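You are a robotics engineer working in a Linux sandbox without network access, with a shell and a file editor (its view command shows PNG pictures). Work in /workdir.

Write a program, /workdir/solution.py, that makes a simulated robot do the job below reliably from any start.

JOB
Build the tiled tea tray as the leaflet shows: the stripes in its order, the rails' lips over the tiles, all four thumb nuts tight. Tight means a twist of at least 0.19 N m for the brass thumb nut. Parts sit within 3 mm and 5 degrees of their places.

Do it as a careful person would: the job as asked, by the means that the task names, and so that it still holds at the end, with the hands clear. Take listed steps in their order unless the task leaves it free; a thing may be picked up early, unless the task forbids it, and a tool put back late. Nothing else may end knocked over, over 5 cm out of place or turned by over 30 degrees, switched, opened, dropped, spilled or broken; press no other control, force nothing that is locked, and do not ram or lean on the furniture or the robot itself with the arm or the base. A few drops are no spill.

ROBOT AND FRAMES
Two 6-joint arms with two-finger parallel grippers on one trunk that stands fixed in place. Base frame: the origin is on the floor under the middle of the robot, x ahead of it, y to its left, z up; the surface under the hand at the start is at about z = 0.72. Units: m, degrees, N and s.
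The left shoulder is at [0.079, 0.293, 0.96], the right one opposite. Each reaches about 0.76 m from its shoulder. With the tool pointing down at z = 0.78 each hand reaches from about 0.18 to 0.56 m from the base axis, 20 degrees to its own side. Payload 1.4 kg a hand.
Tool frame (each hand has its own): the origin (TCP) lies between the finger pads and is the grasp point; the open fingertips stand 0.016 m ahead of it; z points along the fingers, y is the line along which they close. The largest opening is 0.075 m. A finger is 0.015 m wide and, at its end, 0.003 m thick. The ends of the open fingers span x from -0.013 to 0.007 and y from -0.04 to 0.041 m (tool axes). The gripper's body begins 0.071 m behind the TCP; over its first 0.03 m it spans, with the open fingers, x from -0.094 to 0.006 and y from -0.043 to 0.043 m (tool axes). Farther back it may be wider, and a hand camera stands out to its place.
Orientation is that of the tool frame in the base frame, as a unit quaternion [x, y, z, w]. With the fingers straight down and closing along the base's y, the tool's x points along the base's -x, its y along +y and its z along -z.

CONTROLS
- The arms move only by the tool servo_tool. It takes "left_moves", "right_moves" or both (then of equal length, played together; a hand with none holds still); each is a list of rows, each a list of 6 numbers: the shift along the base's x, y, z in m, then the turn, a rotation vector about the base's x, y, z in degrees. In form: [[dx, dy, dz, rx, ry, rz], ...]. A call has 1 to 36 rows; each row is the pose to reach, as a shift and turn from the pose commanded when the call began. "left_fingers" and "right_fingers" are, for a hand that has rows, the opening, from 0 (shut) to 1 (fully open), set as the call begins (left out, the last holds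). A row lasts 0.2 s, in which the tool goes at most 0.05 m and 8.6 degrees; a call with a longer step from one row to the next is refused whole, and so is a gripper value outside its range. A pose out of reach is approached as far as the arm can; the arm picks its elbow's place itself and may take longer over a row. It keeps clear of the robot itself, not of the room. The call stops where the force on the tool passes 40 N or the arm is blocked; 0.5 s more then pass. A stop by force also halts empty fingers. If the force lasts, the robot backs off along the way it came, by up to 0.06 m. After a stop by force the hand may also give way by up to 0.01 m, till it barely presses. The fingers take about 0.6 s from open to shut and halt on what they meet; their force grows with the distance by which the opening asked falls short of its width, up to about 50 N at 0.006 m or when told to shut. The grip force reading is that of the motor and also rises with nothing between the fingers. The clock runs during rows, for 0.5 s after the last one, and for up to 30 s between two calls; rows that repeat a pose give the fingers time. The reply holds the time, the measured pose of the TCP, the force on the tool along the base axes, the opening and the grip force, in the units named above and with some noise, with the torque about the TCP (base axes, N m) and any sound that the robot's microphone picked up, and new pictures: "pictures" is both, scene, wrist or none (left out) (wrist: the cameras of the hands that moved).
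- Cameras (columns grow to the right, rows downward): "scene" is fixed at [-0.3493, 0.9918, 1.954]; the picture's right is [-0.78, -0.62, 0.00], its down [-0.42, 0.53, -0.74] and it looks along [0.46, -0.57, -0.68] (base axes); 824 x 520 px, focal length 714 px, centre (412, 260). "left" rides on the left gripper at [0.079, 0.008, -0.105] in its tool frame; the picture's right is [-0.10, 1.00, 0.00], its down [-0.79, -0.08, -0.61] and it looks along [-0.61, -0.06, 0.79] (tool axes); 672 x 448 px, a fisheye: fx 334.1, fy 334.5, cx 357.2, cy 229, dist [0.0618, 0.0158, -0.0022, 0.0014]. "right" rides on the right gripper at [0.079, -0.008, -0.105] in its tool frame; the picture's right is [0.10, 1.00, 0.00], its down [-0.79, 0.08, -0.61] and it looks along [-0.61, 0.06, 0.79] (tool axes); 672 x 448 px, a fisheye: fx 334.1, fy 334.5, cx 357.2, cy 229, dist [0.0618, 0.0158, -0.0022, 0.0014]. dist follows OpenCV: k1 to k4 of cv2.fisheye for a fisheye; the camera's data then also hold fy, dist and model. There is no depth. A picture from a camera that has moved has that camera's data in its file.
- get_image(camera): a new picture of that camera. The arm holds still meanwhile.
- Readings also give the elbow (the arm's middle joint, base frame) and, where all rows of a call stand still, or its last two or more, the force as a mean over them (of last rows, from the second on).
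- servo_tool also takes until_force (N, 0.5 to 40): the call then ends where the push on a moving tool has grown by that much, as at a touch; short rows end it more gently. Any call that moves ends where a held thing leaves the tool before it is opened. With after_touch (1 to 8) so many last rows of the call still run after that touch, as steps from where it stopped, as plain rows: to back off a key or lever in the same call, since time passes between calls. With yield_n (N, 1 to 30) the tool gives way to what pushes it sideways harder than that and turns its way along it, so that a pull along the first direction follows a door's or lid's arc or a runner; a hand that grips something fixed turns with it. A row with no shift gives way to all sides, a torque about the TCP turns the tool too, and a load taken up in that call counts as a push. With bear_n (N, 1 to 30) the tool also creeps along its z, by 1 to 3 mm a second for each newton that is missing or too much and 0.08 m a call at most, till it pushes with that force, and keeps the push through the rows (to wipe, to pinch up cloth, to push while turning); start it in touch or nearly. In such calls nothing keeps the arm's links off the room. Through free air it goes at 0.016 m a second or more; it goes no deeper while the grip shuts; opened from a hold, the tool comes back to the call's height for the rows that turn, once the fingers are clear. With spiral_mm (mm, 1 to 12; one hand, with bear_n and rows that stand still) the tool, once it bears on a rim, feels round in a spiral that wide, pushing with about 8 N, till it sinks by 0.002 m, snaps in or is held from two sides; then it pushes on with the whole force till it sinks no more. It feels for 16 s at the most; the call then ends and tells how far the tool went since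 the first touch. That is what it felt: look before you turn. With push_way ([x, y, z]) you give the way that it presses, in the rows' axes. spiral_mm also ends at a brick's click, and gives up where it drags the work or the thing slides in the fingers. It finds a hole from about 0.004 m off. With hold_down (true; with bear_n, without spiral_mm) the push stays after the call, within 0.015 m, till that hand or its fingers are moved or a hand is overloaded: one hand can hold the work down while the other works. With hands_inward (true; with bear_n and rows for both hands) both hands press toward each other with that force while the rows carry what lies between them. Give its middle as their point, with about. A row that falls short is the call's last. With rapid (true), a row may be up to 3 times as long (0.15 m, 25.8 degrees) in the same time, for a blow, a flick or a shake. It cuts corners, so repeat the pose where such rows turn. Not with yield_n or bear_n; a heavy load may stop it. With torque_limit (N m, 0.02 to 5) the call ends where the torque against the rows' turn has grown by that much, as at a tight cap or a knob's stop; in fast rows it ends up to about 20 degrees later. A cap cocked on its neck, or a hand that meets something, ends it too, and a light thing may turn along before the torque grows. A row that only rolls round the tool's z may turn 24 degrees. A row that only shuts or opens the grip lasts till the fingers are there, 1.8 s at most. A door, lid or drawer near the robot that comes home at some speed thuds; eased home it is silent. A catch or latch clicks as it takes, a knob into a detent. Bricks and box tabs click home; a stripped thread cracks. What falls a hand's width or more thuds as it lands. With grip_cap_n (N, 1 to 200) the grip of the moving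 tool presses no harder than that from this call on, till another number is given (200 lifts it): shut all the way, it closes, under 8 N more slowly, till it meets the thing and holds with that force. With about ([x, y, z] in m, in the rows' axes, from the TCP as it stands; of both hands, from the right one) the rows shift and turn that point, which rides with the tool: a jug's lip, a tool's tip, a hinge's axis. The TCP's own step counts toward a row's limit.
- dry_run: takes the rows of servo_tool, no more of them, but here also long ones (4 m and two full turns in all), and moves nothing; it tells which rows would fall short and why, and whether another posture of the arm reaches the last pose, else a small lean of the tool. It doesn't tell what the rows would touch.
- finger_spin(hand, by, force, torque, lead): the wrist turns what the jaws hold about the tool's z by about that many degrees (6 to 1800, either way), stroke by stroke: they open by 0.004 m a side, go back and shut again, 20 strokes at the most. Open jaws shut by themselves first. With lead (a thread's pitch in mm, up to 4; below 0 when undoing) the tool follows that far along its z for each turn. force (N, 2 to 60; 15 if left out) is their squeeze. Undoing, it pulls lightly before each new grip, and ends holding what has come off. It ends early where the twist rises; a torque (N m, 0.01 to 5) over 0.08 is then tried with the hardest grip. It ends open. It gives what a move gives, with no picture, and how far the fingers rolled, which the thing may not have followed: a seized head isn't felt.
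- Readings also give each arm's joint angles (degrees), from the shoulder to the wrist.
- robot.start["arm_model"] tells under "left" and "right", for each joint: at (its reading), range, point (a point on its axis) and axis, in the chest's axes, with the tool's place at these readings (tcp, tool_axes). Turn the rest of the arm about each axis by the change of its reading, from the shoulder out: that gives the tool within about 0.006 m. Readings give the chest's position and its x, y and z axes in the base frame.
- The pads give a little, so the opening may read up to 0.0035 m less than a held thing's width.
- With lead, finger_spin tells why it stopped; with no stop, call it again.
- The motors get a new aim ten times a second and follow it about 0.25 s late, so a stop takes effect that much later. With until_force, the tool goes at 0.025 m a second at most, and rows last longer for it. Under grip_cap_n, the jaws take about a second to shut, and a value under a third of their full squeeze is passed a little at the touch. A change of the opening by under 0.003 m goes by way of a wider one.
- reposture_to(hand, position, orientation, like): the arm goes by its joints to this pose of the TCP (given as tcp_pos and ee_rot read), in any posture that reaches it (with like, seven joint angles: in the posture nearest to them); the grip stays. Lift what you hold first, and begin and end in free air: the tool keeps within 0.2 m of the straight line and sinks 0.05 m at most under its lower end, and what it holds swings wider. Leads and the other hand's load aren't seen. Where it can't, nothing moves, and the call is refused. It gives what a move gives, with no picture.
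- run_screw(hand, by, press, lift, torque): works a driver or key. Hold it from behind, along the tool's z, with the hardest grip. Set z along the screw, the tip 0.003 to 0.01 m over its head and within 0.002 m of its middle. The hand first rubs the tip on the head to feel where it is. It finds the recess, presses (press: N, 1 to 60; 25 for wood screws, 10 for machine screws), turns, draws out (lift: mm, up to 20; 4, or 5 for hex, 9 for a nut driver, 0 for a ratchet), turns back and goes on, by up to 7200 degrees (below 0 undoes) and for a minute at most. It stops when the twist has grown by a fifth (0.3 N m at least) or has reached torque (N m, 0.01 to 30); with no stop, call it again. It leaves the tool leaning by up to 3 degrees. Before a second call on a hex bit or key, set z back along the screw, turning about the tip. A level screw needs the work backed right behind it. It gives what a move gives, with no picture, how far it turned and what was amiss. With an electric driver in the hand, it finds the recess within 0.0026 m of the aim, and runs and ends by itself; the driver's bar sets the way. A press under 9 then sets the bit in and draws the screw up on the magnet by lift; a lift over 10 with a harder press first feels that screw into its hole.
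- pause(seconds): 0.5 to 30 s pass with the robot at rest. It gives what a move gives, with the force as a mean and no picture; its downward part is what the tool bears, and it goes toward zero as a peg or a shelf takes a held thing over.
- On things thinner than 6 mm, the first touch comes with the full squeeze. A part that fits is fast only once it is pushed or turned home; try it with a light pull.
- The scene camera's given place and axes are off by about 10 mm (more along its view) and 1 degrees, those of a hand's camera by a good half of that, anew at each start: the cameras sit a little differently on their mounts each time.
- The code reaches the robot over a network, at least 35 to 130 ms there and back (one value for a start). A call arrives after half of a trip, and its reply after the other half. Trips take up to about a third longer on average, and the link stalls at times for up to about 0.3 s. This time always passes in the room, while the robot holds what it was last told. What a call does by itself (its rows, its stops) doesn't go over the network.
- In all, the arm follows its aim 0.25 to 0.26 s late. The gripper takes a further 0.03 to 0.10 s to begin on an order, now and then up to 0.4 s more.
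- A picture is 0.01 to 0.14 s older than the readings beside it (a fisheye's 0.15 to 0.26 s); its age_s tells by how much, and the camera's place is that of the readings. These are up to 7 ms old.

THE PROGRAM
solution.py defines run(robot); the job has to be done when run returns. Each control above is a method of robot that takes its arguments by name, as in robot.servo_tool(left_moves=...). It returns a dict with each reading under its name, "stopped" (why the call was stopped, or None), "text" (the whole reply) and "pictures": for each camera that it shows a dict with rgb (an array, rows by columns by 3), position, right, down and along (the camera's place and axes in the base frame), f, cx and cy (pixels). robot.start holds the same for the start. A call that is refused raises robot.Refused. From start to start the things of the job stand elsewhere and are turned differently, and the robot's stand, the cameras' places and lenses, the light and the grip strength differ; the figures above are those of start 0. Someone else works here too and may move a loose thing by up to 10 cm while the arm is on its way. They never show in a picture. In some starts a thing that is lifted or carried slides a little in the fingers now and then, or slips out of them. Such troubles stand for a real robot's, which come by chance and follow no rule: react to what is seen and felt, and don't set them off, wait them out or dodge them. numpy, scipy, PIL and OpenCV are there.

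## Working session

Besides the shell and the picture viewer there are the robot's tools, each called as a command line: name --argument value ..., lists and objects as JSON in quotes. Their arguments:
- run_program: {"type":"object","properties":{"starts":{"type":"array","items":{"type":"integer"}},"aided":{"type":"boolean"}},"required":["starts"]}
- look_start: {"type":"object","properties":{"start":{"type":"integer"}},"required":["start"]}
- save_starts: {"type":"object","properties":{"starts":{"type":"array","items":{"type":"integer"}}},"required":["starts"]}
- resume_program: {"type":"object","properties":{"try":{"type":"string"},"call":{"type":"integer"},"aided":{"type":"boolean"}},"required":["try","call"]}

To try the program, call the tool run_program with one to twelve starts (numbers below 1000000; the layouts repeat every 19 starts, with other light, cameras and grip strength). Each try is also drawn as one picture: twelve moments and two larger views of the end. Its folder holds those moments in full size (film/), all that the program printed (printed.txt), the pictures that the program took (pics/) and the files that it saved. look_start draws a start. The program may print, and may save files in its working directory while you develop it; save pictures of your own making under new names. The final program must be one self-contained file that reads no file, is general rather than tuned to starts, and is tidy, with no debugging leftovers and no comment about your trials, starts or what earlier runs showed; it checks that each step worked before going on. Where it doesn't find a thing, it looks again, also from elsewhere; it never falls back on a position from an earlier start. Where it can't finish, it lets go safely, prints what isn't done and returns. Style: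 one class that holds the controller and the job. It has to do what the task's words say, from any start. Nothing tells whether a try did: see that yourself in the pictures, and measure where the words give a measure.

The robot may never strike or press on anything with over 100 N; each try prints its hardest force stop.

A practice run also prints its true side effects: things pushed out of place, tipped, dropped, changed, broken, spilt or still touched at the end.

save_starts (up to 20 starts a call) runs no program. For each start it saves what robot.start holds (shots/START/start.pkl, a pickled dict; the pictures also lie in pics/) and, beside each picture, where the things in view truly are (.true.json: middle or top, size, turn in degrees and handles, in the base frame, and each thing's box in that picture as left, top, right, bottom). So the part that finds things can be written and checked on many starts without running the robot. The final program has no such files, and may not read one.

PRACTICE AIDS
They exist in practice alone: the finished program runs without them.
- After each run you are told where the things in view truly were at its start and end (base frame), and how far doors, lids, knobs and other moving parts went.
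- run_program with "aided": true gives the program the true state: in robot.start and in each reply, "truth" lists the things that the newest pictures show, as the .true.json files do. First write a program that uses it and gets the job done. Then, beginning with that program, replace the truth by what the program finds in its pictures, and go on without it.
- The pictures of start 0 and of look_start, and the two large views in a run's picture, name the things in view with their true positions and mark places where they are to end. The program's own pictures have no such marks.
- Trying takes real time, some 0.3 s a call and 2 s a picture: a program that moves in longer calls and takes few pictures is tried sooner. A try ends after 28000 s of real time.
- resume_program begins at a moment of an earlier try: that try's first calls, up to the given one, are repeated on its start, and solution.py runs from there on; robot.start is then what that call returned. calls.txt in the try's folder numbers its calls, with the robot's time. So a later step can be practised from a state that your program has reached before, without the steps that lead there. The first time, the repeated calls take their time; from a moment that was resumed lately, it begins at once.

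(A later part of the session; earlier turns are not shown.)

```bash
cd /workdir; cat src/h_job.py
```

```text
    # ------------------------------------------------------------ finding lost things

    def views_of(self, place, distance, yaws=(-30, 30), at_board=None):
        """Looks at a place from different sides."""
        arm, views = self.nearest_arm(rigid(place)), []
        for yaw in yaws:
            goal = self.viewpoint(arm, place, yaw * DEG, 12 * DEG, distance)
            if goal is not None:
                reply = self.travel(arm, goal, gap=0, rest=3, picture=True)
                views.append(self.look(arm, reply, at_board=at_board))
        return views

    def search(self, name, last=None):
        """Looks for a missing part: round its last pose, then all over the table.  A find counts for
        less where one has proved false before; a doubtful one serves only if there is no better."""
        way, doubts = -1 if name[0] == 'tile' else 1, []
        places = [] if last is None else [np.r_[last[:2, 3], TABLE]]
        hints = [(name, *place[:2], yaw_of(last)) for place in places]
        places += list(apply(self.board.pose, [(side * u, v, 0) for side in (way, -way) for u, v in (
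            (0.33, -0.08), (0.1, 0.2), (0.3, 0.2), (0.44, 0.04), (0.28, 0.06), (0.08, -0.07))]))
        for place in places:
            views = self.views_of(place, 0.24, at_board=self.over_board(rigid(place), 0.03))
            plan = plan_view(views, rigid(place), (0.24, 0.24))
            found = find_parts(views, plan, self.missing(), self.things(), self.mats, hints) if views else []
            for part in found:
                part.merit -= 0.06 * sum(overlap(part, ghost) > 0.5 for ghost in self.ghosts)
            self.parts += [part for part in found if not doubtful(part)]
            dbg('scan', place * 1000, 'found', *[x for p in found for x in (name_of(p), where(p.pose), p.merit)], 'missing', self.missing())  #dbg
            dbg_save(self, 'scan', views, place)  #dbg
            doubts += [part for part in found if (part.kind, part.colour) == name]
            if not all(map(doubtful, doubts)):
                return
        if not doubts:
            raise RuntimeError(f'a {name[0]} is not to be found')
        self.parts.append(max(doubts, key=lambda part: part.merit))

    def find_again(self, part):
        self.parts = without(self.parts, part)
        self.search((part.kind, part.colour), part.pose)

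    def find_board_again(self):
        """Finds the board, with all that lies on it, after it has been moved."""
        arm = self.nearest_arm(self.board.pose)
        views = [self.develop(shot) for shot in self.photograph(arm, [((0, 0), yaw, 10, 0.33) for yaw in (-35, 35)], None)]
        load = [thing for thing in self.things() if thing is not arm.held and self.over_board(thing.pose)]
        motion = find_moved(views, self.board, load)
        dbg('board again', motion is not None and mmdeg(difference(motion @ self.board.pose, self.board.pose)))  #dbg
        if motion is None:
            raise RuntimeError('the board is not to be found')
        self.shift_board(motion)

    def put_aside(self, arm):
        """Lays the held part on the board, where the arm gets at most easily."""
        part = arm.held
        if part.kind == 'nut' or part.merit < 0.3:
            arm.grip = arm.first_grip
        spots = [spot @ turn for spot in self.staging_spots(part) for turn in symmetries(part)]
        tools = np.array(spots).reshape(-1, 4, 4) @ inverse(arm.grip)
        room = self.room(arm, tools)
        best = np.argsort(-room)[:min(60, (room > 0).sum())]
        best = best[hand_clear(tools[best], grip_width(part) + 2 * PLAY, self.others())]
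        if len(best):
            self.stage(arm, inverse(self.board.pose) @ spots[best[0]])
        else:
            self.put_back(arm)

    def put_back(self, arm):
        """Lays the held part down where it was picked up."""
        self.travel(arm, raised(arm.picked_at, 0.003), rest=3, may_stop=True)
        arm.held = None
        self.withdraw(arm)

    def withdraw(self, arm):
        """Lifts the hand clear, with its load if it still has one."""
        if arm.held and arm.gap < grip_width(arm.held) - 0.006:
            self.lost, arm.held = arm.held, None
        if not arm.parked:
            arm.fix = np.eye(4)
            self.move(arm, gap=0 if arm.held else arm.gap + 0.008, rest=3, grip_cap_n=200, may_stop=True)
            self.move(arm, self.lifted(arm, self.tool(arm), self.safe_height(arm)), pace=0.3)

    def recover(self):
        """After a mishap: lifts and empties the hands, and finds again what fell or was not in its place."""
        for arm in self.workers:
            self.withdraw(arm)
        lost, self.lost = self.lost, None
        if lost is self.board:
            self.find_board_again()
        for arm in self.workers:
            if arm.held:
                self.put_aside(arm)
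        if lost and lost is not self.board:
            self.ghosts.append(lost)
            self.find_again(lost)

    # ------------------------------------------------------------ the tiles

    def fitted(self, kind):
        return [part for part in self.parts if part.kind == kind and part.place is not None]

    def part_at(self, kind, place):
        """The part that has been fitted at the place, or None."""
        return next((part for part in self.fitted(kind) if norm((part.place - place)[:3, 3]) < MM), None)

    def choose(self, kind, colour):
        """The loose part of that kind that is surest, lies highest, or else is nearest to an arm."""
        def best():
            parts = [part for part in self.parts if (part.kind, part.colour) == (kind, colour) and part.place is None]
            return min(parts, default=None, key=lambda part: (
                doubtful(part), self.remoteness(part) - (part.pose[2, 3] > TABLE + FLOOR - MM)))

        if best() is None:
            self.search((kind, colour))
        elif doubtful(best()):
            self.find_again(best())
        return best()

    def inspect(self, parts, spots):
        """Measures parts from two sides of each spot on the board, their heights and tilts too."""
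        views = sum((self.views_of(apply(self.board.pose, spot), 0.2, (-35, 35), True) for spot in spots), [])
        near = [thing for thing in self.things() if self.over_board(thing.pose)]
        for part in parts:
            part.merit = fit_seated(views, part, without(near, part))
        free = [movable(view, freedom_of(1, 1, 1, 0.3, 0.3, 0.3), self.board.pose[:3, 3]) for view in views]
        free += [movable(part, seated_freedom(part)) for part in parts]
        polish(views, near, free, widths=(2, 1.3, 1))
        for part in parts:
            part.merit = clearness(views, part, without(near, part))
            dbg('INSPECT', name_of(part), part.merit, mmdeg(self.miss(part, part.place)))  #dbg
        dbg_save(self, 'inspect', views)  #dbg

    def insert(self, arm, place):
        """No finger fits between two tiles.  So the tile comes down pitched and beside its neighbour,
        slides to its place, and is set against the pocket's far wall; let go, its near end drops in."""
        tile, far = arm.held, -np.sign(inverse(arm.grip)[0, 0])
        crowding = [apply(inverse(self.board.pose) @ other.pose, footprint(other))[:, 0].max()
                    - (place[0, 3] - tile.size[1] / 2) for other in self.fitted('tile')]
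        aside, high = 0.0035 + max([0.0] + crowding), 0.0048

        def pitched(ahead, right=0.0):
            return rigid((right, 0, 0)) @ place @ rigid((far * ahead, 0, 0)) @ dip(inverse(arm.grip))

        def far_end():
            """How far the tile's far lower edge is beyond the pocket's wall, and how high over its floor."""
            x, _, z = apply(inverse(self.board.pose @ place) @ tile.pose, (far * TILE_LENGTH / 2, 0, 0))
            return far * x - TILE_LENGTH / 2 - MM, z

        self.bring(arm, pitched(-0.004, aside), 0.018)
        self.look(arm, self.move(arm, self.offer(arm, pitched(-0.004, aside), high), pace=0.3, rest=3, picture=True), at_board=True)
        for _ in range(3):
            self.line_up(arm, pitched(-0.004), high, (1.5, 0.7, 1.6))
            for _ in range(5):
                if far_end()[1] > 0.0008:
                    self.correct(arm, self.offer(arm, pitched(-0.004), -MM))
                    dbg('down', np.array(far_end()) / MM)  #dbg
            ahead = far * (self.board.pose @ place)[:3, 0] * (0.002 - far_end()[0])
            commands = [rigid(ahead * k / 4) @ arm.command for k in (1, 2, 3, 4, 4)]
            self.look(arm, self.servo(arm, commands, picture=True), firm=True)
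            self.line_up(arm, pitched(0.001), 0.0003, (1.4, 0.9, 1.8), 3)
            dbg('insert', mmdeg(self.miss(tile, pitched(0.001))), np.array(far_end()) / MM)  #dbg
            if far_end()[0] < 0.0014:
                break
        tile.place = place
        self.release(arm, place, 0.003)

    def lay_tile(self, index):
        """Lays a tile in its place, and has a closer look at it unless it plainly lies well."""
        tile = self.part_at('tile', stripe_place(index))
        if tile is None:
            arm, place = self.fetch(('tile', STRIPES[index]), stripe_place(index))
            tile = arm.held
            self.insert(arm, place)
            off, tile.play = self.miss(tile, tile.place), 0.8
            dbg('TILE', index, 'merit', tile.merit, mmdeg(off))  #dbg
            if tile.merit > 0.62 and (np.abs(off[:2]) < (0.002, 0.0016)).all() and tile.pose[2, 2] > 1 - 1e-9:
                return
        self.seat_tiles([tile], [tile.place[:3, 3]])

    def seat_tiles(self, tiles, spots):
        """Sees that the tiles lie flat in the pocket, and pushes down those that ride on an edge."""
        for _ in range(4):
            self.inspect(tiles, spots)
            for tile in tiles:
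                if tile.merit < 0.4 or np.abs(self.miss(tile, tile.place)[:2]).max() > 0.012:
                    self.lost = tile
                    raise RuntimeError('a tile is not in its place')
            riding = [tile for tile in tiles if highest_side(tile)[2] > TABLE + FLOOR + 0.002]
            for tile in without(tiles, *riding):
                tile.pose = flat_pose(*tile.pose[:2, 3], TABLE + FLOOR, yaw_of(tile.pose))
            if not riding:
                return
            for tile in riding:
                foot = highest_side(tile)
                way = unit((tile.pose[:3, 3] - foot) * (1, 1, 0))
                below = ground_height(foot - np.outer((0.002, 0.005, 0.008), way), self.others(tile)).max()
                distance = np.clip(difference(self.board.pose @ tile.place, tile.pose)[:3] @ way, MM, 0.01)
                self.push(tile, foot + TILE_HEIGHT * tile.pose[:3, 2], way, distance + 0.002, below + 0.0025)
                tile.pose = rigid(0.7 * distance * way) @ flat_pose(*tile.pose[:2, 3], TABLE + FLOOR, yaw_of(tile.pose))
        raise RuntimeError('a tile does not lie flat')

    def check_tiles(self):
        tiles = self.fitted('tile')
        self.seat_tiles(tiles, [(-0.07, 0, FLOOR), (0.07, 0, FLOOR)])
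        for tile in tiles:
            tile.play = 0.15

    # ------------------------------------------------------------ the rails, bars and nuts

    def hole_shifts(self, part, place):
        holes = np.outer(HOLES[part.kind], (1, 0, 0))
        return apply(part.pose, holes) - apply(self.board.pose @ place, holes)

    def hole_heights(self, part, place):
        """How high the part's holes are over their seats."""
        return self.hole_shifts(part, place)[:, 2]

    def hole_offsets(self, part, place):
        """How far the part's holes are beside their studs."""
        return norm(self.hole_shifts(part, place)[:, :2])

    def level_over(self, arm, place, height):
        """Holds the part well above its studs, so that it can come straight down on them."""
        self.hold_at(arm, place, height)
        self.line_up(arm, place, height, (2.5, 2.5, 2.5), 3)

    def find_studs(self, arm, place, top, depths):
        """Lets the held part down where its holes most likely meet the studs, till all go over them
        to those depths.  Each miss tells more of where they are.  The studs' tips are top over the seat."""
        part, errors = arm.held, possible_errors(inverse(arm.grip))
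        odds = np.ones(len(errors))
        for _ in range(10):
            options = errors[:300]
            along, across, turn = -options[(chances(part, errors - options[:, None], 0.5 * MM).prod(-1) @ odds).argmax()]
            aim = place @ flat_pose(along, across, 0, turn)
            self.hold_at(arm, aim, top + 0.004)
            if not self.line_up(arm, aim, top + 0.004, (0.7, 0.7, 1.4)) and self.hole_offsets(part, aim).max() > 0.003:
                self.move(arm, raised(self.tool(arm), 0.012), pace=0.2)
                self.level_over(arm, aim, top + 0.014)
                continue
            for depth in depths:
                self.hold_at(arm, aim, top - depth, 0.07)
                over = self.hole_heights(part, place) < top - 0.4 * depth
                dbg('PECK', part.kind, 'aim', np.r_[along / MM, across / MM, turn / DEG], 'at', mmdeg(self.miss(part, place, top)),  #dbg
                    'ends', (self.hole_heights(part, place) - top) / MM, over)  #dbg
                if not over.all():
                    break
            else:
                return aim
            likely = chances(part, errors + self.miss(part, place)[[0, 1, 5]], 0.4 * MM)
            odds *= (0.1 + np.where(over, likely, 1 - likely)).prod(-1)
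        raise RuntimeError(f'the {part.kind} does not go over its studs')

    def thread(self, kind, place):
        """Lowers a rail or a bar over its two studs."""
        part = self.part_at(kind, place)
        if part is None:
            arm, place = self.fetch((kind, None), place)
            part, top = arm.held, STUD_TOP - place[2, 3]
            self.bring(arm, rigid(-0.025 * unit(place[:3, 3] * (1, 1, 0))) @ place, top + 0.014)
            self.level_over(arm, place, top + 0.012)
            aim = self.find_studs(arm, place, top, (0.009, top / 2 + 0.003))
            self.move(arm, self.offer(arm, aim, 0.004), pace=0.1, rest=2)
            part.place = place
            self.release(arm, place, rise=0.04)
            dbg('THREAD end', part.merit, mmdeg(self.miss(part, place)))  #dbg
        self.inspect([part], apply(part.place, np.outer(HOLES[kind], (0.85, 0, 0))))
        off = self.miss(part, part.place)
        if part.merit < 0.35 or norm(off[:2]) > 0.003 or self.hole_heights(part, part.place).max() > 0.003:
            self.lost = part if part.merit < 0.35 else None
            part.place = None
            raise RuntimeError(f'the {kind} is not seated')
        part.pose, part.play = flat_pose(*part.pose[:2, 3], TABLE + place[2, 3], yaw_of(part.pose)), 0.3

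    def set_nut(self, place):
        """Puts a nut on its stud.  A touch beside the hole first tells just how high the stud's tip is."""
        top = STUD_TOP - place[2, 3]
        arm, place = self.fetch(('nut', None), place, top)
        nut = arm.held
        self.bring(arm, place, top + 0.018)
        beside = place @ rigid(0.0052 * unit(arm.grip[1, :3] * (1, 1, 0)))
        self.hold_at(arm, beside, top + 0.004)
        self.hold_at(arm, beside, top - 0.0045, 0.07)
        felt = self.hole_heights(nut, place)[0]
        dbg('NUT reference', (felt - top) / MM, mmdeg(self.miss(nut, beside, top)))  #dbg
        self.move(arm, self.offer(arm, beside, top + 0.004), pace=0.2)
        self.find_studs(arm, place, np.clip(felt, top - 0.0025, top + 0.0025), (0.008,))
        arm.held, nut.place, nut.play = None, place, 0.6
        nut.pose = raised(self.board.pose @ place, self.hole_heights(nut, place)[0] + top - felt)
        self.move(arm, gap=grip_width(nut) + 2 * PLAY, rest=2)

    def plan_stroke(self, nut):
        """The arm, and its grips in the order of the turn, for the longest stroke round the nut."""
        plans = []
        for arm, tilt in itertools.product(self.workers, (15, 8, 22, 0, 30, -8, -15)):
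            outward = nut.pose[:2, 3] - arm.foot[:2, 3]
            yaws = np.arctan2(outward[1], outward[0]) - yaw_of(nut.pose) + np.linspace(80, -80, 17) * DEG
            grips = np.array([nut_grip(yaw / DEG, tilt) for yaw in yaws])
            tools = self.board.pose @ nut.place @ grips
            good = self.room(arm, tools) > 5 * DEG
            good[good] = hand_clear(tools[good], grip_width(nut) + 0.009, self.others(nut))
            plans.append(Record(arm=arm, grips=grips[longest_run(good)], tilt=tilt))
        plan = max(plans, key=lambda plan: len(plan.grips) - abs(plan.tilt - 14) / 8 + 2 * (not plan.arm.parked))
        if len(plan.grips) < 3:
            raise RuntimeError('the nut is out of reach')
        dbg('STROKE', plan.arm.side, plan.tilt, len(plan.grips))  #dbg
        return plan.arm, plan.grips

    def swing(self, arm, nut, goal, gap, **options):
        """Sets the fingers, then takes the hand quickly round the nut to that grip."""
        turn = wrap(yaw_of(nut.pose @ goal) - yaw_of(self.tool(arm)))
        count = int(abs(turn) / (20 * DEG)) + 1
        commands = [self.reading_for(arm, nut.pose @ about(2, turn * (index / count - 1)) @ goal) for index in range(count + 1)]
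        return self.servo(arm, [arm.command] * 2 + commands + commands[-1:], gap, rapid=True, **options)

    def gauge_nut(self, arm, nut, reply):
        """How high the nut on its stud still is over its seat."""
        view = self.look(arm, reply, at_board=True)
        height = self.hole_heights(nut, nut.place)[0]
        nut.merit = clearness([view], nut, [])
        dbg('NUT', nut.merit, mmdeg(self.miss(nut, nut.place))[:3])  #dbg
        nut.pose = raised(self.board.pose @ nut.place, max(height, 0))
        return height

    def twist(self, arm, nut):
        """Turns the hand a step clockwise round the nut.  Returns the torque that it then bears."""
        pivot = self.read_point(arm, nut.pose[:3, 3])
        commands = [nudged(arm.command, np.r_[0, 0, 0, -angle * DEG * UP], pivot) for angle in (3, 6, 6, 6)]
        return self.servo(arm, commands)[f'{arm.side}_moment'][2]

    def twist_tight(self, arm, nut, grips):
        """Turns the nut step by step with a firm grip.  Tells whether it takes enough torque: once
        with the whole margin, or steadily with half of it while the fingers slip."""
        start = nut.pose @ grips[max(len(grips) // 2 - 4, 0)]
        self.move(arm, start, rest=2)
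        self.correct(arm, start)
        idle, spare = np.clip(self.twist(arm, nut), 0.03, 0.12), [-TIGHT]
        self.move(arm, gap=0, grip_cap_n=40, rest=4)
        while len(spare) < min(11, 1.6 * len(grips) - 1) and spare[-1] < TWIST_MARGIN:
            spare.append(self.twist(arm, nut) - idle - TIGHT)
        dbg('TWIST idle', idle, np.array(spare[1:]) * 100 + 19)  #dbg
        self.move(arm, gap=grip_width(nut) + 0.008, grip_cap_n=200, rest=3)
        return spare[-1] >= TWIST_MARGIN or min(spare[-4:]) > TWIST_MARGIN / 2

    def run_down(self, arm, nut, grips):
        """Spins the nut with a light grip till it resists or sinks no more, then twists it tight."""
        heights, resists = [], False
        for _ in range(MOST_STROKES):
            reply = self.swing(arm, nut, grips[0], grip_width(nut) + 0.008, picture=True)
            heights.append(self.gauge_nut(arm, nut, reply))
            stalled = len(heights) > 4 and np.mean(heights[-5:-3]) - np.mean(heights[-2:]) < 0.0003
            if (resists or stalled) and heights[-1] < 0.003:
                resists = False
                if self.twist_tight(arm, nut, grips):
                    return
                heights = heights[-1:]
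            else:
                goal = raised(grips[-1], -0.0015 * (len(heights) < 4 and heights[-1] > 0.003))
                resists = self.swing(arm, nut, goal, 0.018, grip_cap_n=16, torque_limit=0.1, may_stop=True)['stopped']
        raise RuntimeError('a nut does not get tight')

    def screw(self, place):
        """Sets a nut on its stud and turns it tight."""
        if self.part_at('nut', place) is None:
            self.set_nut(place)
        nut = self.part_at('nut', place)
        arm, grips = self.plan_stroke(nut)
        middle = grips[len(grips) // 2]
        reply = self.travel(arm, raised(nut.pose @ middle, 0.016), gap=grip_width(nut) + 2 * PLAY, rest=3, picture=True)
        self.gauge_nut(arm, nut, reply)
        if nut.merit < 0.3:
            self.lost = nut
            raise RuntimeError('a nut has left its stud')
        self.move(arm, nut.pose @ middle, pace=0.3)
        self.run_down(arm, nut, grips)
        self.gauge_nut(arm, nut, self.move(arm, raised(self.tool(arm), HOVER), pace=0.4, rest=3, picture=True))
        nut.play = 0.3

    # ------------------------------------------------------------ the job

    def steps(self):
        """The leaflet's steps: what each one is, and the method and arguments that do it."""
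        steps = [('the survey of the kit', self.survey)]
        steps += [(f'tile {index + 1}', self.lay_tile, index) for index in range(len(STRIPES))]
        steps += [('the check of the tiles', self.check_tiles)]
        steps += [(f'the {name} rail', self.thread, 'rail', flat_pose(0, v * STUD_V, FRAME_TOP, np.pi * (v > 0)))
                  for name, v in (('front', -1), ('back', 1))]
        steps += [(f'the {name} bar', self.thread, 'bar', flat_pose(u * STUD_U, 0, FRAME_TOP + RAIL_HEIGHT, np.pi / 2))
                  for name, u in (('left', -1), ('right', 1))]
        seats = [flat_pose(u, v, FRAME_TOP + RAIL_HEIGHT + BAR_HEIGHT, 0) for u, v in STUDS]
        return steps + [(f'nut {index + 1}', self.screw, seat) for index, seat in enumerate(seats)]

    def persist(self, step, *arguments):
        """Does a step, and again after each mishap, up to a limit.  Returns the last mishap if all fail."""
        mishap = None
        for _ in range(ATTEMPTS):
            try:
                if mishap:
                    self.recover()
                step(*arguments)
                return None
            except (RuntimeError, self.robot.Refused) as error:
                dbg('TROUBLE', error)  #dbg
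                mishap = error
        return mishap

    def retire(self, arm):
        """Lays down what the hand still holds, and takes it out of the way."""
        self.withdraw(arm)
        if arm.held:
            self.put_back(arm)
        self.park(arm)

    def build(self):
        """Does the job, or as much of it as can be done, and ends with the hands empty and clear."""
        steps = self.steps()
        for index, (_, *step) in enumerate(steps):
            dbg('STEP', index, _)  #dbg
            dbg_save(self, 'step%d' % index)  #dbg
            mishap = self.persist(*step)
            if mishap:
                print(f'Gave up, as {mishap}.  Not done:', ', '.join(name for name, *_ in steps[index:]))
                break
        else:
            print('The tray is built.')
        for arm in self.workers:
            self.lost = None
            if self.persist(self.retire, arm):
                print(f'The {arm.side} hand could not be taken out of the way.')


def run(robot):
    TrayBuilder(robot).build()
```

```bash
cd /workdir; cat src/e_touch.py; cat src/z_dev.py; cat w/x10.py; cat w/mock.py
```

```text
# ---------------------------------------------------------------- grips
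# A grip is the tool's pose in the part's frame.

GRIP_DEPTH = {'tile': 0.0042, 'rail': 0.0055, 'bar': 0.006, 'nut': 0.0085}
HOVER, PLAY = 0.026, 0.0055


def grip_width(part):
    return part.size[1] + 0.005 * (part.kind == 'rail')


def symmetries(part):
    """The turns after which the part looks the same."""
    return about(2, np.linspace(0, 2 * np.pi, {'rail': 1, 'nut': 24}.get(part.kind, 2), endpoint=False))


def leans(part):
    return part.kind == 'nut' and part.pose[2, 2] < np.cos(6 * DEG)


def grip_at(tip, yaw, tilt, lean=0):
    """The grip with the fingertips at that point; the angles are in degrees."""
    pose = tool_pose(tip, yaw * DEG, tilt * DEG, lean * DEG)
    return pose @ rigid((0, 0, -TIP))


def righting_grips():
    """Grips across the rim of a nut that leans.  It is put down as if held in a less tilted grip,
    which brings it near enough to upright to fall on its boss."""
    for tilt, beyond, limits in itertools.product(range(-72, 81, 6), (0.0035, 0.001), ((-32, 38), (-20, 28))):
        shown = np.clip(tilt, *limits)
        pose, hold = (grip_at(NUT_MIDDLE * UP, 0, angle) @ rigid((0, 0, beyond)) for angle in (tilt, shown))
        hold = raised(hold, nut_depth(np.cos((tilt - shown) * DEG)) - NUT_MIDDLE)
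        yield pose, hold, (shown / 30) ** 2 + ((tilt - shown) / 12) ** 2 + (beyond < 0.002), False


def plain_grips(part):
    """Grips across a part that lies flat.  One that is skew or leans squares the part up as it shuts."""
    reach, best = {'tile': (0.06, -0.02), 'rail': (0.125, -0.105), 'bar': (0.06, -0.025), 'nut': (0, 0)}[part.kind]
    skews = {'tile': (0, -14, 14, -28, 28), 'rail': (0, 180)}.get(part.kind, (0,))
    width, nut = grip_width(part), part.kind == 'nut'
    for tilt, lean, skew in itertools.product(range(-16 * nut, 41, 8), (0, -7, 7, -14, 14), skews):
        slope, straight = width * abs(np.sin(lean * DEG)), lean == 0 and skew % 180 == 0
        if slope < 0.0045:
            depth = GRIP_DEPTH[part.kind] if straight else 0.008
            height = part.size[2] - depth + 0.003 * abs(np.sin(tilt * DEG)) + slope / 2 + PLAY * abs(np.sin(lean * DEG))
            pose, hold = grip_at(height * UP, skew, tilt, lean), grip_at(height * UP, 180 * (skew == 180), tilt)
            for offset in np.arange(-reach, reach + MM, 0.01):
                shift = rigid((-offset if skew == 180 else offset, (width - part.size[1]) / 2, 0))
                cost = ((offset - best) / 0.04) ** 2 + (tilt / 20) ** 2 + abs(lean) / 6 + abs(wrap(skew, 180)) / 7
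                yield shift @ pose, shift @ hold, cost, straight and tilt <= 24 and (part.kind != 'tile' or offset < 0.015)


def grips_on(part):
    """Ways to hold a part: how the fingers come to it, how it then sits in them, what that costs,
    and whether it is square enough to fit the part with."""
    columns = zip(*plain_grips(part), *(righting_grips() if leans(part) else ()))
    return Record(**dict(zip(('poses', 'holds', 'costs', 'square'), map(np.array, columns))))


def some_grips(grips, chosen):
    return Record(poses=grips.poses[chosen], holds=grips.holds[chosen], ends=grips.holds[chosen], costs=grips.costs[chosen])


def hand_points(gap):
    """Points on the hand's lower faces, in the tool's frame: of the fingertips, and of the rest."""
    z = np.r_[TIP:0.003:-0.003, 0.0:-0.066:-0.005]
    thickness, back = np.interp(z, FINGER_Z, FINGER_THICKNESS), np.interp(z, FINGER_Z, FINGER_BACK)
    front = np.full_like(z, FINGER_FRONT)
    fingers = np.vstack([np.c_[x, side * (gap / 2 + y), z] for side in (-1, 1) for x, y in (
        (front, thickness), (back, 0 * z + MM), ((front + back) / 2, thickness * 0.6))])
    body = ground_grid((-0.094, -0.05), (0.01, 0.051), -0.068, 0.0125).reshape(-1, 3)
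    camera = ground_grid((0.03, -0.02), (0.111, 0.021), -0.088, 0.02).reshape(-1, 3)
    return fingers[fingers[:, 2] > 0.002], np.vstack([fingers[fingers[:, 2] <= 0.002], body, camera])


def dip(grip):
    """How a tile in that grip is pitched, its far end on the pocket's floor, so that the fingertips
    stay above its neighbour."""
    far, tips = -np.sign(grip[0, 0]), apply(grip, hand_points(0.0)[0])
    x, _, z = tips[tips[:, 2].argmin()]
    slope = (TILE_HEIGHT + 0.0035 - z) / (TILE_LENGTH / 2 - far * x)
    return nudged(np.eye(4), np.array([0, 0, 0, 0, far * slope, 0]), np.array([far * TILE_LENGTH / 2, 0, 0]))


def hand_clear(tools, gap, things):
    """For a stack of tool poses: whether the hand stays clear of the things and the table."""
    clear = np.ones(len(tools), bool)
    for points, beside, above in zip(hand_points(gap), (0.0012, 0.004), (0.0004, 0.003)):
        if clear.any():
            world = (points @ tools[clear, :3, :3].transpose(0, 2, 1) + tools[clear, None, :3, 3]).reshape(-1, 3)
            low = world[:, 2] < TABLE + CLUTTER_HEIGHT + above
            free = ~low
            free[low] = world[low, 2] > ground_height(world[low], things, beside) + above
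            clear[clear] = free.reshape(-1, len(points)).all(1)
    return clear


def footprint(part, margin=0.0):
    """Points all over the underside of a part, in its frame."""
    half = np.array([part.size[0], grip_width(part)]) / 2 + margin
    xs, ys = (np.linspace(-h, h, int(h / 0.002) + 2) for h in half)
    return np.stack(np.broadcast_arrays(xs[:, None], ys + (grip_width(part) - part.size[1]) / 2, 0.0), -1).reshape(-1, 3)


def level_spot(part, x, y, yaw, things):
    """The pose in which the part would lie level there, with room round it, or None."""
    pose = flat_pose(x, y, 0, yaw)
    spots = footprint(part, 0.009)
    heights = ground_height(apply(pose, spots), things)
    pose[2, 3] = heights.max()
    carried = spots[heights > pose[2, 3] - 0.001, :2]
    needed = np.minimum(part.size[:2] * (0.25, 0.4) + 0.004, 0.06) if part.kind != 'nut' else part.size[:2] / 2
    if (carried.max(0) > needed).all() and (carried.min(0) < -needed).all() and len(carried) > 0.4 * len(spots):
        return pose
    return None


def push_poses(part, point, way, tip_height):
    """Tool poses, with their costs, in which the shut fingers touch the part's side at that point,
    ready to push it that way."""
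    options = list(itertools.product(np.arange(0, 360, 15), (-12, 0, 12, 24, 34), (0, -15, 15, -30, 30, -40, 40, -50, 50)))
    heading = np.arctan2(way[1], way[0])
    poses = np.array([tool_pose((0, 0, 0), heading + yaw * DEG, tilt * DEG, lean * DEG) for yaw, tilt, lean in options])
    fingers = np.vstack(hand_points(0.0))
    fingers = fingers[fingers[:, 2] > -0.03] @ poses[:, :3, :3].transpose(0, 2, 1)
    poses[:, 2, 3] = tip_height - fingers[..., 2].min(1)
    below = fingers[..., 2] + poses[:, None, 2, 3] < point[2] + 0.001
    foremost = fingers[np.arange(len(poses)), np.where(below, fingers @ way, -1).argmax(1)]
    middle = (fingers * below[..., None]).sum(1) / below.sum(1)[:, None]
    poses[:, :2, 3] = (point - middle - ((foremost - middle) @ way)[:, None] * way)[:, :2]
    yaw, tilt, lean = np.array(options).T
    return poses, (tilt / 20) ** 2 + (lean / 20) ** 2 + np.abs(np.sin(2 * yaw * DEG)) + 2 * np.maximum(np.cos(yaw * DEG), 0)


def pushes_on(part, pose, things):
    """Pushes that slide the part along itself, or swing one end round the other, short of the things.
    Each has its stroke (point, way, distance, height of the fingertips) and the pose that it leads to."""
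    def blocked(pose):
        spots = apply(pose, footprint(part, 0.004))
        return (ground_height(spots, things) > spots[:, 2] + 0.003).sum()

    (end, side, top), touching, pushes = part.size * (0.5, 0.5, 1), blocked(pose), []
    turns = about(2, np.arange(0, 360, 30 if part.kind == 'nut' else 180) * DEG)
    for turn, swing in itertools.product(turns, (0,) if part.kind == 'nut' else (0, -1, 1)):
        point, pivot = apply(pose @ turn, [(end - 0.015 * abs(swing), -swing * side, top), (0.005 - end, 0, top)])
        for distance in (0.012, 0.025, 0.04, 0.06, 0.085):
            step = np.r_[0, 0, 0, swing * UP / norm(point - pivot)] if swing else np.r_[unit(pivot - point) * (1, 1, 0), 0, 0, 0]
            motion = nudged(np.eye(4), distance * step, pivot)
            if blocked(motion @ pose) > touching:
                break
            stroke = point, unit(apply(motion, point) - point), distance, point[2] - top + 0.004
            pushes.append(Record(stroke=stroke, pose=motion @ pose))
    return pushes


def nut_grip(yaw, tilt):
    """A grip on a nut that stands on its stud; the angles are in degrees."""
    return grip_at((NUT_HEIGHT - 0.008 + 0.003 * abs(np.sin(tilt * DEG))) * UP, yaw, tilt)


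def longest_run(flags):
    """The slice of the longest stretch of true flags."""
    ends = np.flatnonzero(np.diff(np.r_[0, flags, 0])).reshape(-1, 2)
    return slice(*max(ends, key=np.ptp, default=(0, 0)))


def chances(part, offsets, blur):
    """How likely each of the part's holes goes over its stud, at offsets of (along, across, turn)."""
    across = offsets[..., 1:2] + offsets[..., 2:] * HOLES[part.kind]
    return 1 / (1 + np.exp(np.minimum((np.hypot(offsets[..., :1], across) - CATCH[part.kind]) / blur, 30)))


def possible_errors(grip):
    """Samples of how a held part may truly lie off from where pictures put it: along, across, turn."""
    random = np.random.default_rng(0)
    errors = random.normal(size=(1500, 3)) * (0.7 * MM, 0.55 * MM, 0.25 * DEG) * random.choice((1, 1, 1, 2), (1500, 1))
    errors[:, 1] -= errors[:, 2] * grip[0, 3]
    errors[0] = 0
    return errors


# ---- development harness
import pickle as _pk, time as _tm, os as _os, traceback as _tb
np.set_printoptions(suppress=True, precision=1, linewidth=200)
_S = Record(calls=0, t=0.0, log=None, live=False, truth=None, wall=_tm.time())
RESUME = None
MAIN = None


def _fmt(a):
    if isinstance(a, (float, np.floating)): return '%.2f' % a
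    if isinstance(a, np.ndarray) and a.dtype.kind == 'f': return '[' + ' '.join('%.1f' % v for v in a.ravel()) + ']'
    return str(a)


def dbg(*a):
    line = '%4d %6.1f ' % (_S.calls, _S.t) + ' '.join(_fmt(x) for x in a)
    if _S.live: _S.log.write(line + '\n'); _S.log.flush()
    elif _S.log: print(line)


def mmdeg(step): return np.asarray(step) / np.repeat([MM, DEG], 3)
def name_of(p): return p.kind + '-' + p.colour if getattr(p, 'colour', None) else p.kind
def where(p): return np.r_[p[:3, 3] * 1000, yaw_of(p) / DEG]


def dbg_servo(self, arm, reply):
    dbg('   .', arm.side[0], where(arm.read @ DOWN), 'lag', mmdeg(difference(arm.read, arm.command)), 'F', arm.force, 'Mz %.2f' % reply[arm.side + '_moment'][2], 'G %.0f' % reply[arm.side + '_finger_force'], 'gap %.1f' % (arm.gap * 1000),
        reply['stopped'] or '', 'OOR' if 'out of reach' in reply['text'] else '', 'PIC' if reply.get('pictures') else '',
        [l for l in reply['text'].split('\n') if 'sound' in l.lower() or 'hear' in l.lower()] or '')


def dbg_plan(part, plan):
    g = plan.grip @ DOWN
    dbg('PLAN', name_of(part), where(part.pose), plan.arm.side, 'cost', plan.cost, 'off', plan.grip[0, 3] / MM, 'rot', cv2.Rodrigues(g[:3, :3])[0].ravel() / DEG,
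        'spot', None if plan.spot is None else where(plan.spot))


def _carry_on(self, indices):
    for index in indices:
        name, *step = self.steps()[index]
        dbg('STEP', index, name); dbg_save(self, 'step%d' % index)
        m = self.persist(*step)
        if m: raise m
TrayBuilder.carry_on = _carry_on


def dbg_look(self, arm, view, old, focus, near, share, firm):
    tool = self.tool(arm); raw = true_tool(arm.foot, arm.errors, arm.read)
    msg = ['firm' if firm else 'look', mmdeg(difference(tool, old)), 'fix', mmdeg(difference(tool, raw)), 'share', share]
    if focus: msg += ['focus', focus.merit, where(focus.pose), 'tilt', np.arccos(min(focus.pose[2, 2], 1)) / DEG]
    if arm.held:
        g = inverse(arm.grip)
        msg += ['held', arm.held.merit, g[:3, 3] / MM, cv2.Rodrigues((g @ about(2, np.pi * (g[0, 0] > 0)) @ DOWN)[:3, :3])[0].ravel() / DEG]
    dbg(*msg)
    if _S.live:
        with open('looks.pkl', 'ab') as f:
            _pk.dump((_S.calls, arm.side, view.pose, arm.wood, tool, arm.gap, [(t.kind, t.colour, t.pose) for t in self.things()]), f)


def dbg_fit(m): dbg('fit rms', len(m), np.sqrt((mmdeg(m) ** 2).mean(0)) * 10, '(x0.1)')


def dbg_save(self, name, *extra):
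    if _S.live:
        _os.makedirs('st', exist_ok=True)
        state = {k: v for k, v in vars(self).items() if k != 'robot'}
        _pk.dump((_S.calls, state, extra), open('st/%04d_%s.pkl' % (_S.calls, name), 'wb'))


class _Spy:
    def __init__(self, robot):
        self.r, self.start, self.Refused = robot, robot.start, robot.Refused
        self.f = open('replies.pkl', 'wb')
        self.keep('start', {}, robot.start)

    def keep(self, name, k, r):
        slim = dict(r)
        slim['pictures'] = {c: dict(p, rgb=cv2.imencode('.png', np.asarray(p['rgb']), [cv2.IMWRITE_PNG_COMPRESSION, 1])[1]) for c, p in (r.get('pictures') or {}).items()}
        _pk.dump((_S.calls, name, k, slim), self.f); self.f.flush()
        _S.t = r.get('t', _S.t)
        if r.get('truth'): _S.truth = r['truth']

    def __getattr__(self, name):
        def call(**k):
            r = getattr(self.r, name)(**k)
            _S.calls += 1
            self.keep(name, k, r)
            return r
        return call


def run(robot):
    _S.live, _S.log, _S.wall = True, open('log.txt', 'w'), _tm.time()
    cv2.setNumThreads(1)
    if RESUME:
        _S.calls, state, _ = _pk.load(open(RESUME, 'rb'))
        b = TrayBuilder.__new__(TrayBuilder)
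        vars(b).update(state)
        b.robot = _Spy(robot)
    else:
        b = TrayBuilder(_Spy(robot))
    try:
        (MAIN or TrayBuilder.build)(b)
    except Exception:
        dbg(_tb.format_exc()); print(_tb.format_exc()[-600:])
    dbg_save(b, 'end')
    print('calls', _S.calls, 't', _S.t, 'wall', round(_tm.time() - _S.wall), 'cpu', round(_tm.process_time()))
_keep = _Spy.keep
def _capped(self, name, k, r):
    _keep(self, name, k, r)
    if _S.t > 2200: raise SystemError('time cap')
_Spy.keep = _capped


def MAIN(b):
    b.build()
    nuts = b.fitted('nut')
    if len(nuts) == 4 and _S.t < 1750:
        for nut in sorted(nuts, key=lambda n: n.place[1, 3])[:2]:
            dbg('RECHECK', nut.place[:2, 3] * 1000)
            arm, grips = b.plan_stroke(nut)
            middle = grips[len(grips) // 2]
            b.gauge_nut(arm, nut, b.travel(arm, raised(nut.pose @ middle, 0.016), gap=grip_width(nut) + 2 * PLAY, rest=3, picture=True))
            b.move(arm, nut.pose @ middle, pace=0.3)
            b.twist_tight(arm, nut, grips)
            b.move(arm, raised(b.tool(arm), HOVER), pace=0.4)
        for arm in b.workers: b.park(arm)
"kinematic stand-in: checks control flow and planning only.  python w/mock.py world.pkl [steps] [quiet]"
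from lib import *
import lib
G=vars(lib)
class Mock:
    class Refused(Exception): pass
    def __init__(s,b): s.b=b; s.cmd={k:a.command for k,a in b.arms.items()}; s.gap={k:a.gap for k,a in b.arms.items()}; s.t=0; s.n=0; s.pics=0
    def reply(s,text='',pic=None,stopped=None):
        r=dict(stopped=stopped,text=text,t=s.t,pictures={})
        for k,P in s.cmd.items():
            v=cv2.Rodrigues(P[:3,:3])[0].ravel(); a=norm(v)
            r[k+'_tcp_pos']=P[:3,3]; r[k+'_ee_rot']=np.r_[unit(v)*np.sin(a/2),np.cos(a/2)]; r[k+'_finger_gap']=s.gap[k]; r[k+'_force']=[0,0,0]; r[k+'_moment']=[0,0,.4*(.02<s.gap[k]<.026)]; r[k+'_finger_force']=0
            if pic: r['pictures'][k]=dict(rgb=np.full((448,672,3),128,np.uint8),f=334.,fy=334.,cx=336,cy=224,dist=[.06,.015,0,0])
        s.n+=1; s.pics+=bool(pic); S.calls=s.n; S.t=s.t
        return r
    def servo_tool(s,**k):
        stopped=None
        for side in SIDES:
            rows=k.get(side+'_moves')
            if rows is None: continue
            assert 0<len(rows)<=36
            P0=prev=s.cmd[side]; m=3 if k.get('rapid') else 1
            for row in rows:
                P=nudged(P0,np.array(row)*np.repeat([1,DEG],3)); d=difference(P,prev); prev=P
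                if norm(d[:3])>.05*m or norm(d[3:])>8.6*DEG*m: raise s.Refused('step %s'%mmdeg(d))
                arm=s.b.arms[side]
                if joint_room(backward(inverse(arm.foot)@P))<-8.1*DEG: print('OOR row')
                tool=true_tool(arm.foot,arm.errors,P)
                if CHECK and not arm.held and not hand_clear((arm.fix@tool)[None],min(s.gap[side],k.get(side+'_fingers',1)*.075)+.003*(s.gap[side]>.01),[t for t in s.b.others() if t.kind!='nut' and t.kind!='tile' or 0])[0]: print('HIT?',s.n,where(tool))
            s.cmd[side]=P; s.t+=.2*len(rows)+.6
            if side+'_fingers' in k:
                g=k[side+'_fingers']*.075; tool=true_tool(arm.foot,arm.errors,P); tip=apply(arm.fix@tool,(0,0,TIP-.002))
                if side+'_fingers' in k and len(rows)>2: tip0=apply(arm.fix@true_tool(arm.foot,arm.errors,P0),(0,0,TIP-.002))
                else: tip0=tip
                for p in s.b.parts:
                    q=apply(inverse(p.pose),tip0)
                    if abs(q[0])<p.size[0]/2 and abs(q[1])<.006 and 0<q[2]<p.size[2] and s.gap[side]>grip_width(p)-.002:
                        g=max(g,grip_width(p)-.0007)
                        if k.get('torque_limit') and p.kind=='nut':
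                            z=(s.b.board.pose@p.place)[2,3]; p.pose=raised(p.pose,-min(.0006,p.pose[2,3]-z))
                            if p.pose[2,3]-z<1e-4: stopped='torque'
                s.gap[side]=g
            elif k.get('torque_limit'): stopped='torque'
        return s.reply(pic=k.get('pictures'),stopped=stopped)
CHECK=os.environ.get('CHECK')
def fit_loose(views,part,*a,**k): return .8
def polish(views,parts,free,*a,**k): return np.eye(sum(f[1].shape[1] for f in free))
G.update(clearness=lambda *a:.8,fit_loose=fit_loose,fit_seated=lambda *a:.8,register=lambda *a:.8,polish=polish,shift_to_edges=lambda *a,**k:None,measure=lambda *a:None,dbg_look=lambda *a:None,dbg_servo=lambda *a:None,mask_hand=lambda *a:None,mask_part=lambda *a:None)
def _again(self,part): part.pose=resting_pose(part,*part.pose[:2,3],yaw_of(part.pose),self.others(part))
TrayBuilder.find_again=_again
def world(path):
    st=pickle.load(open(path,'rb')); st=st[1] if isinstance(st,tuple) else st
    b=TrayBuilder.__new__(TrayBuilder); vars(b).update(st); b.lost=None
    for i,p in enumerate(b.parts):
        b.parts[i]=make_part(p.kind,p.colour,p.pose); b.parts[i].place=getattr(p,'place',None)
    for a in b.arms.values(): a.sure_fix=a.fix=np.eye(4)
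    b.board=make_part('board',pose=b.board.pose); b.robot=Mock(b); return b
if __name__=='__main__':
    S.log=True
    b=world(sys.argv[1]); t=time.time()
    try: b.carry_on(eval(sys.argv[2]) if len(sys.argv)>2 else range(1,22))
    finally: print('calls',b.robot.n,'pics',b.robot.pics,'sim',b.robot.t,'cpu',time.time()-t)
```

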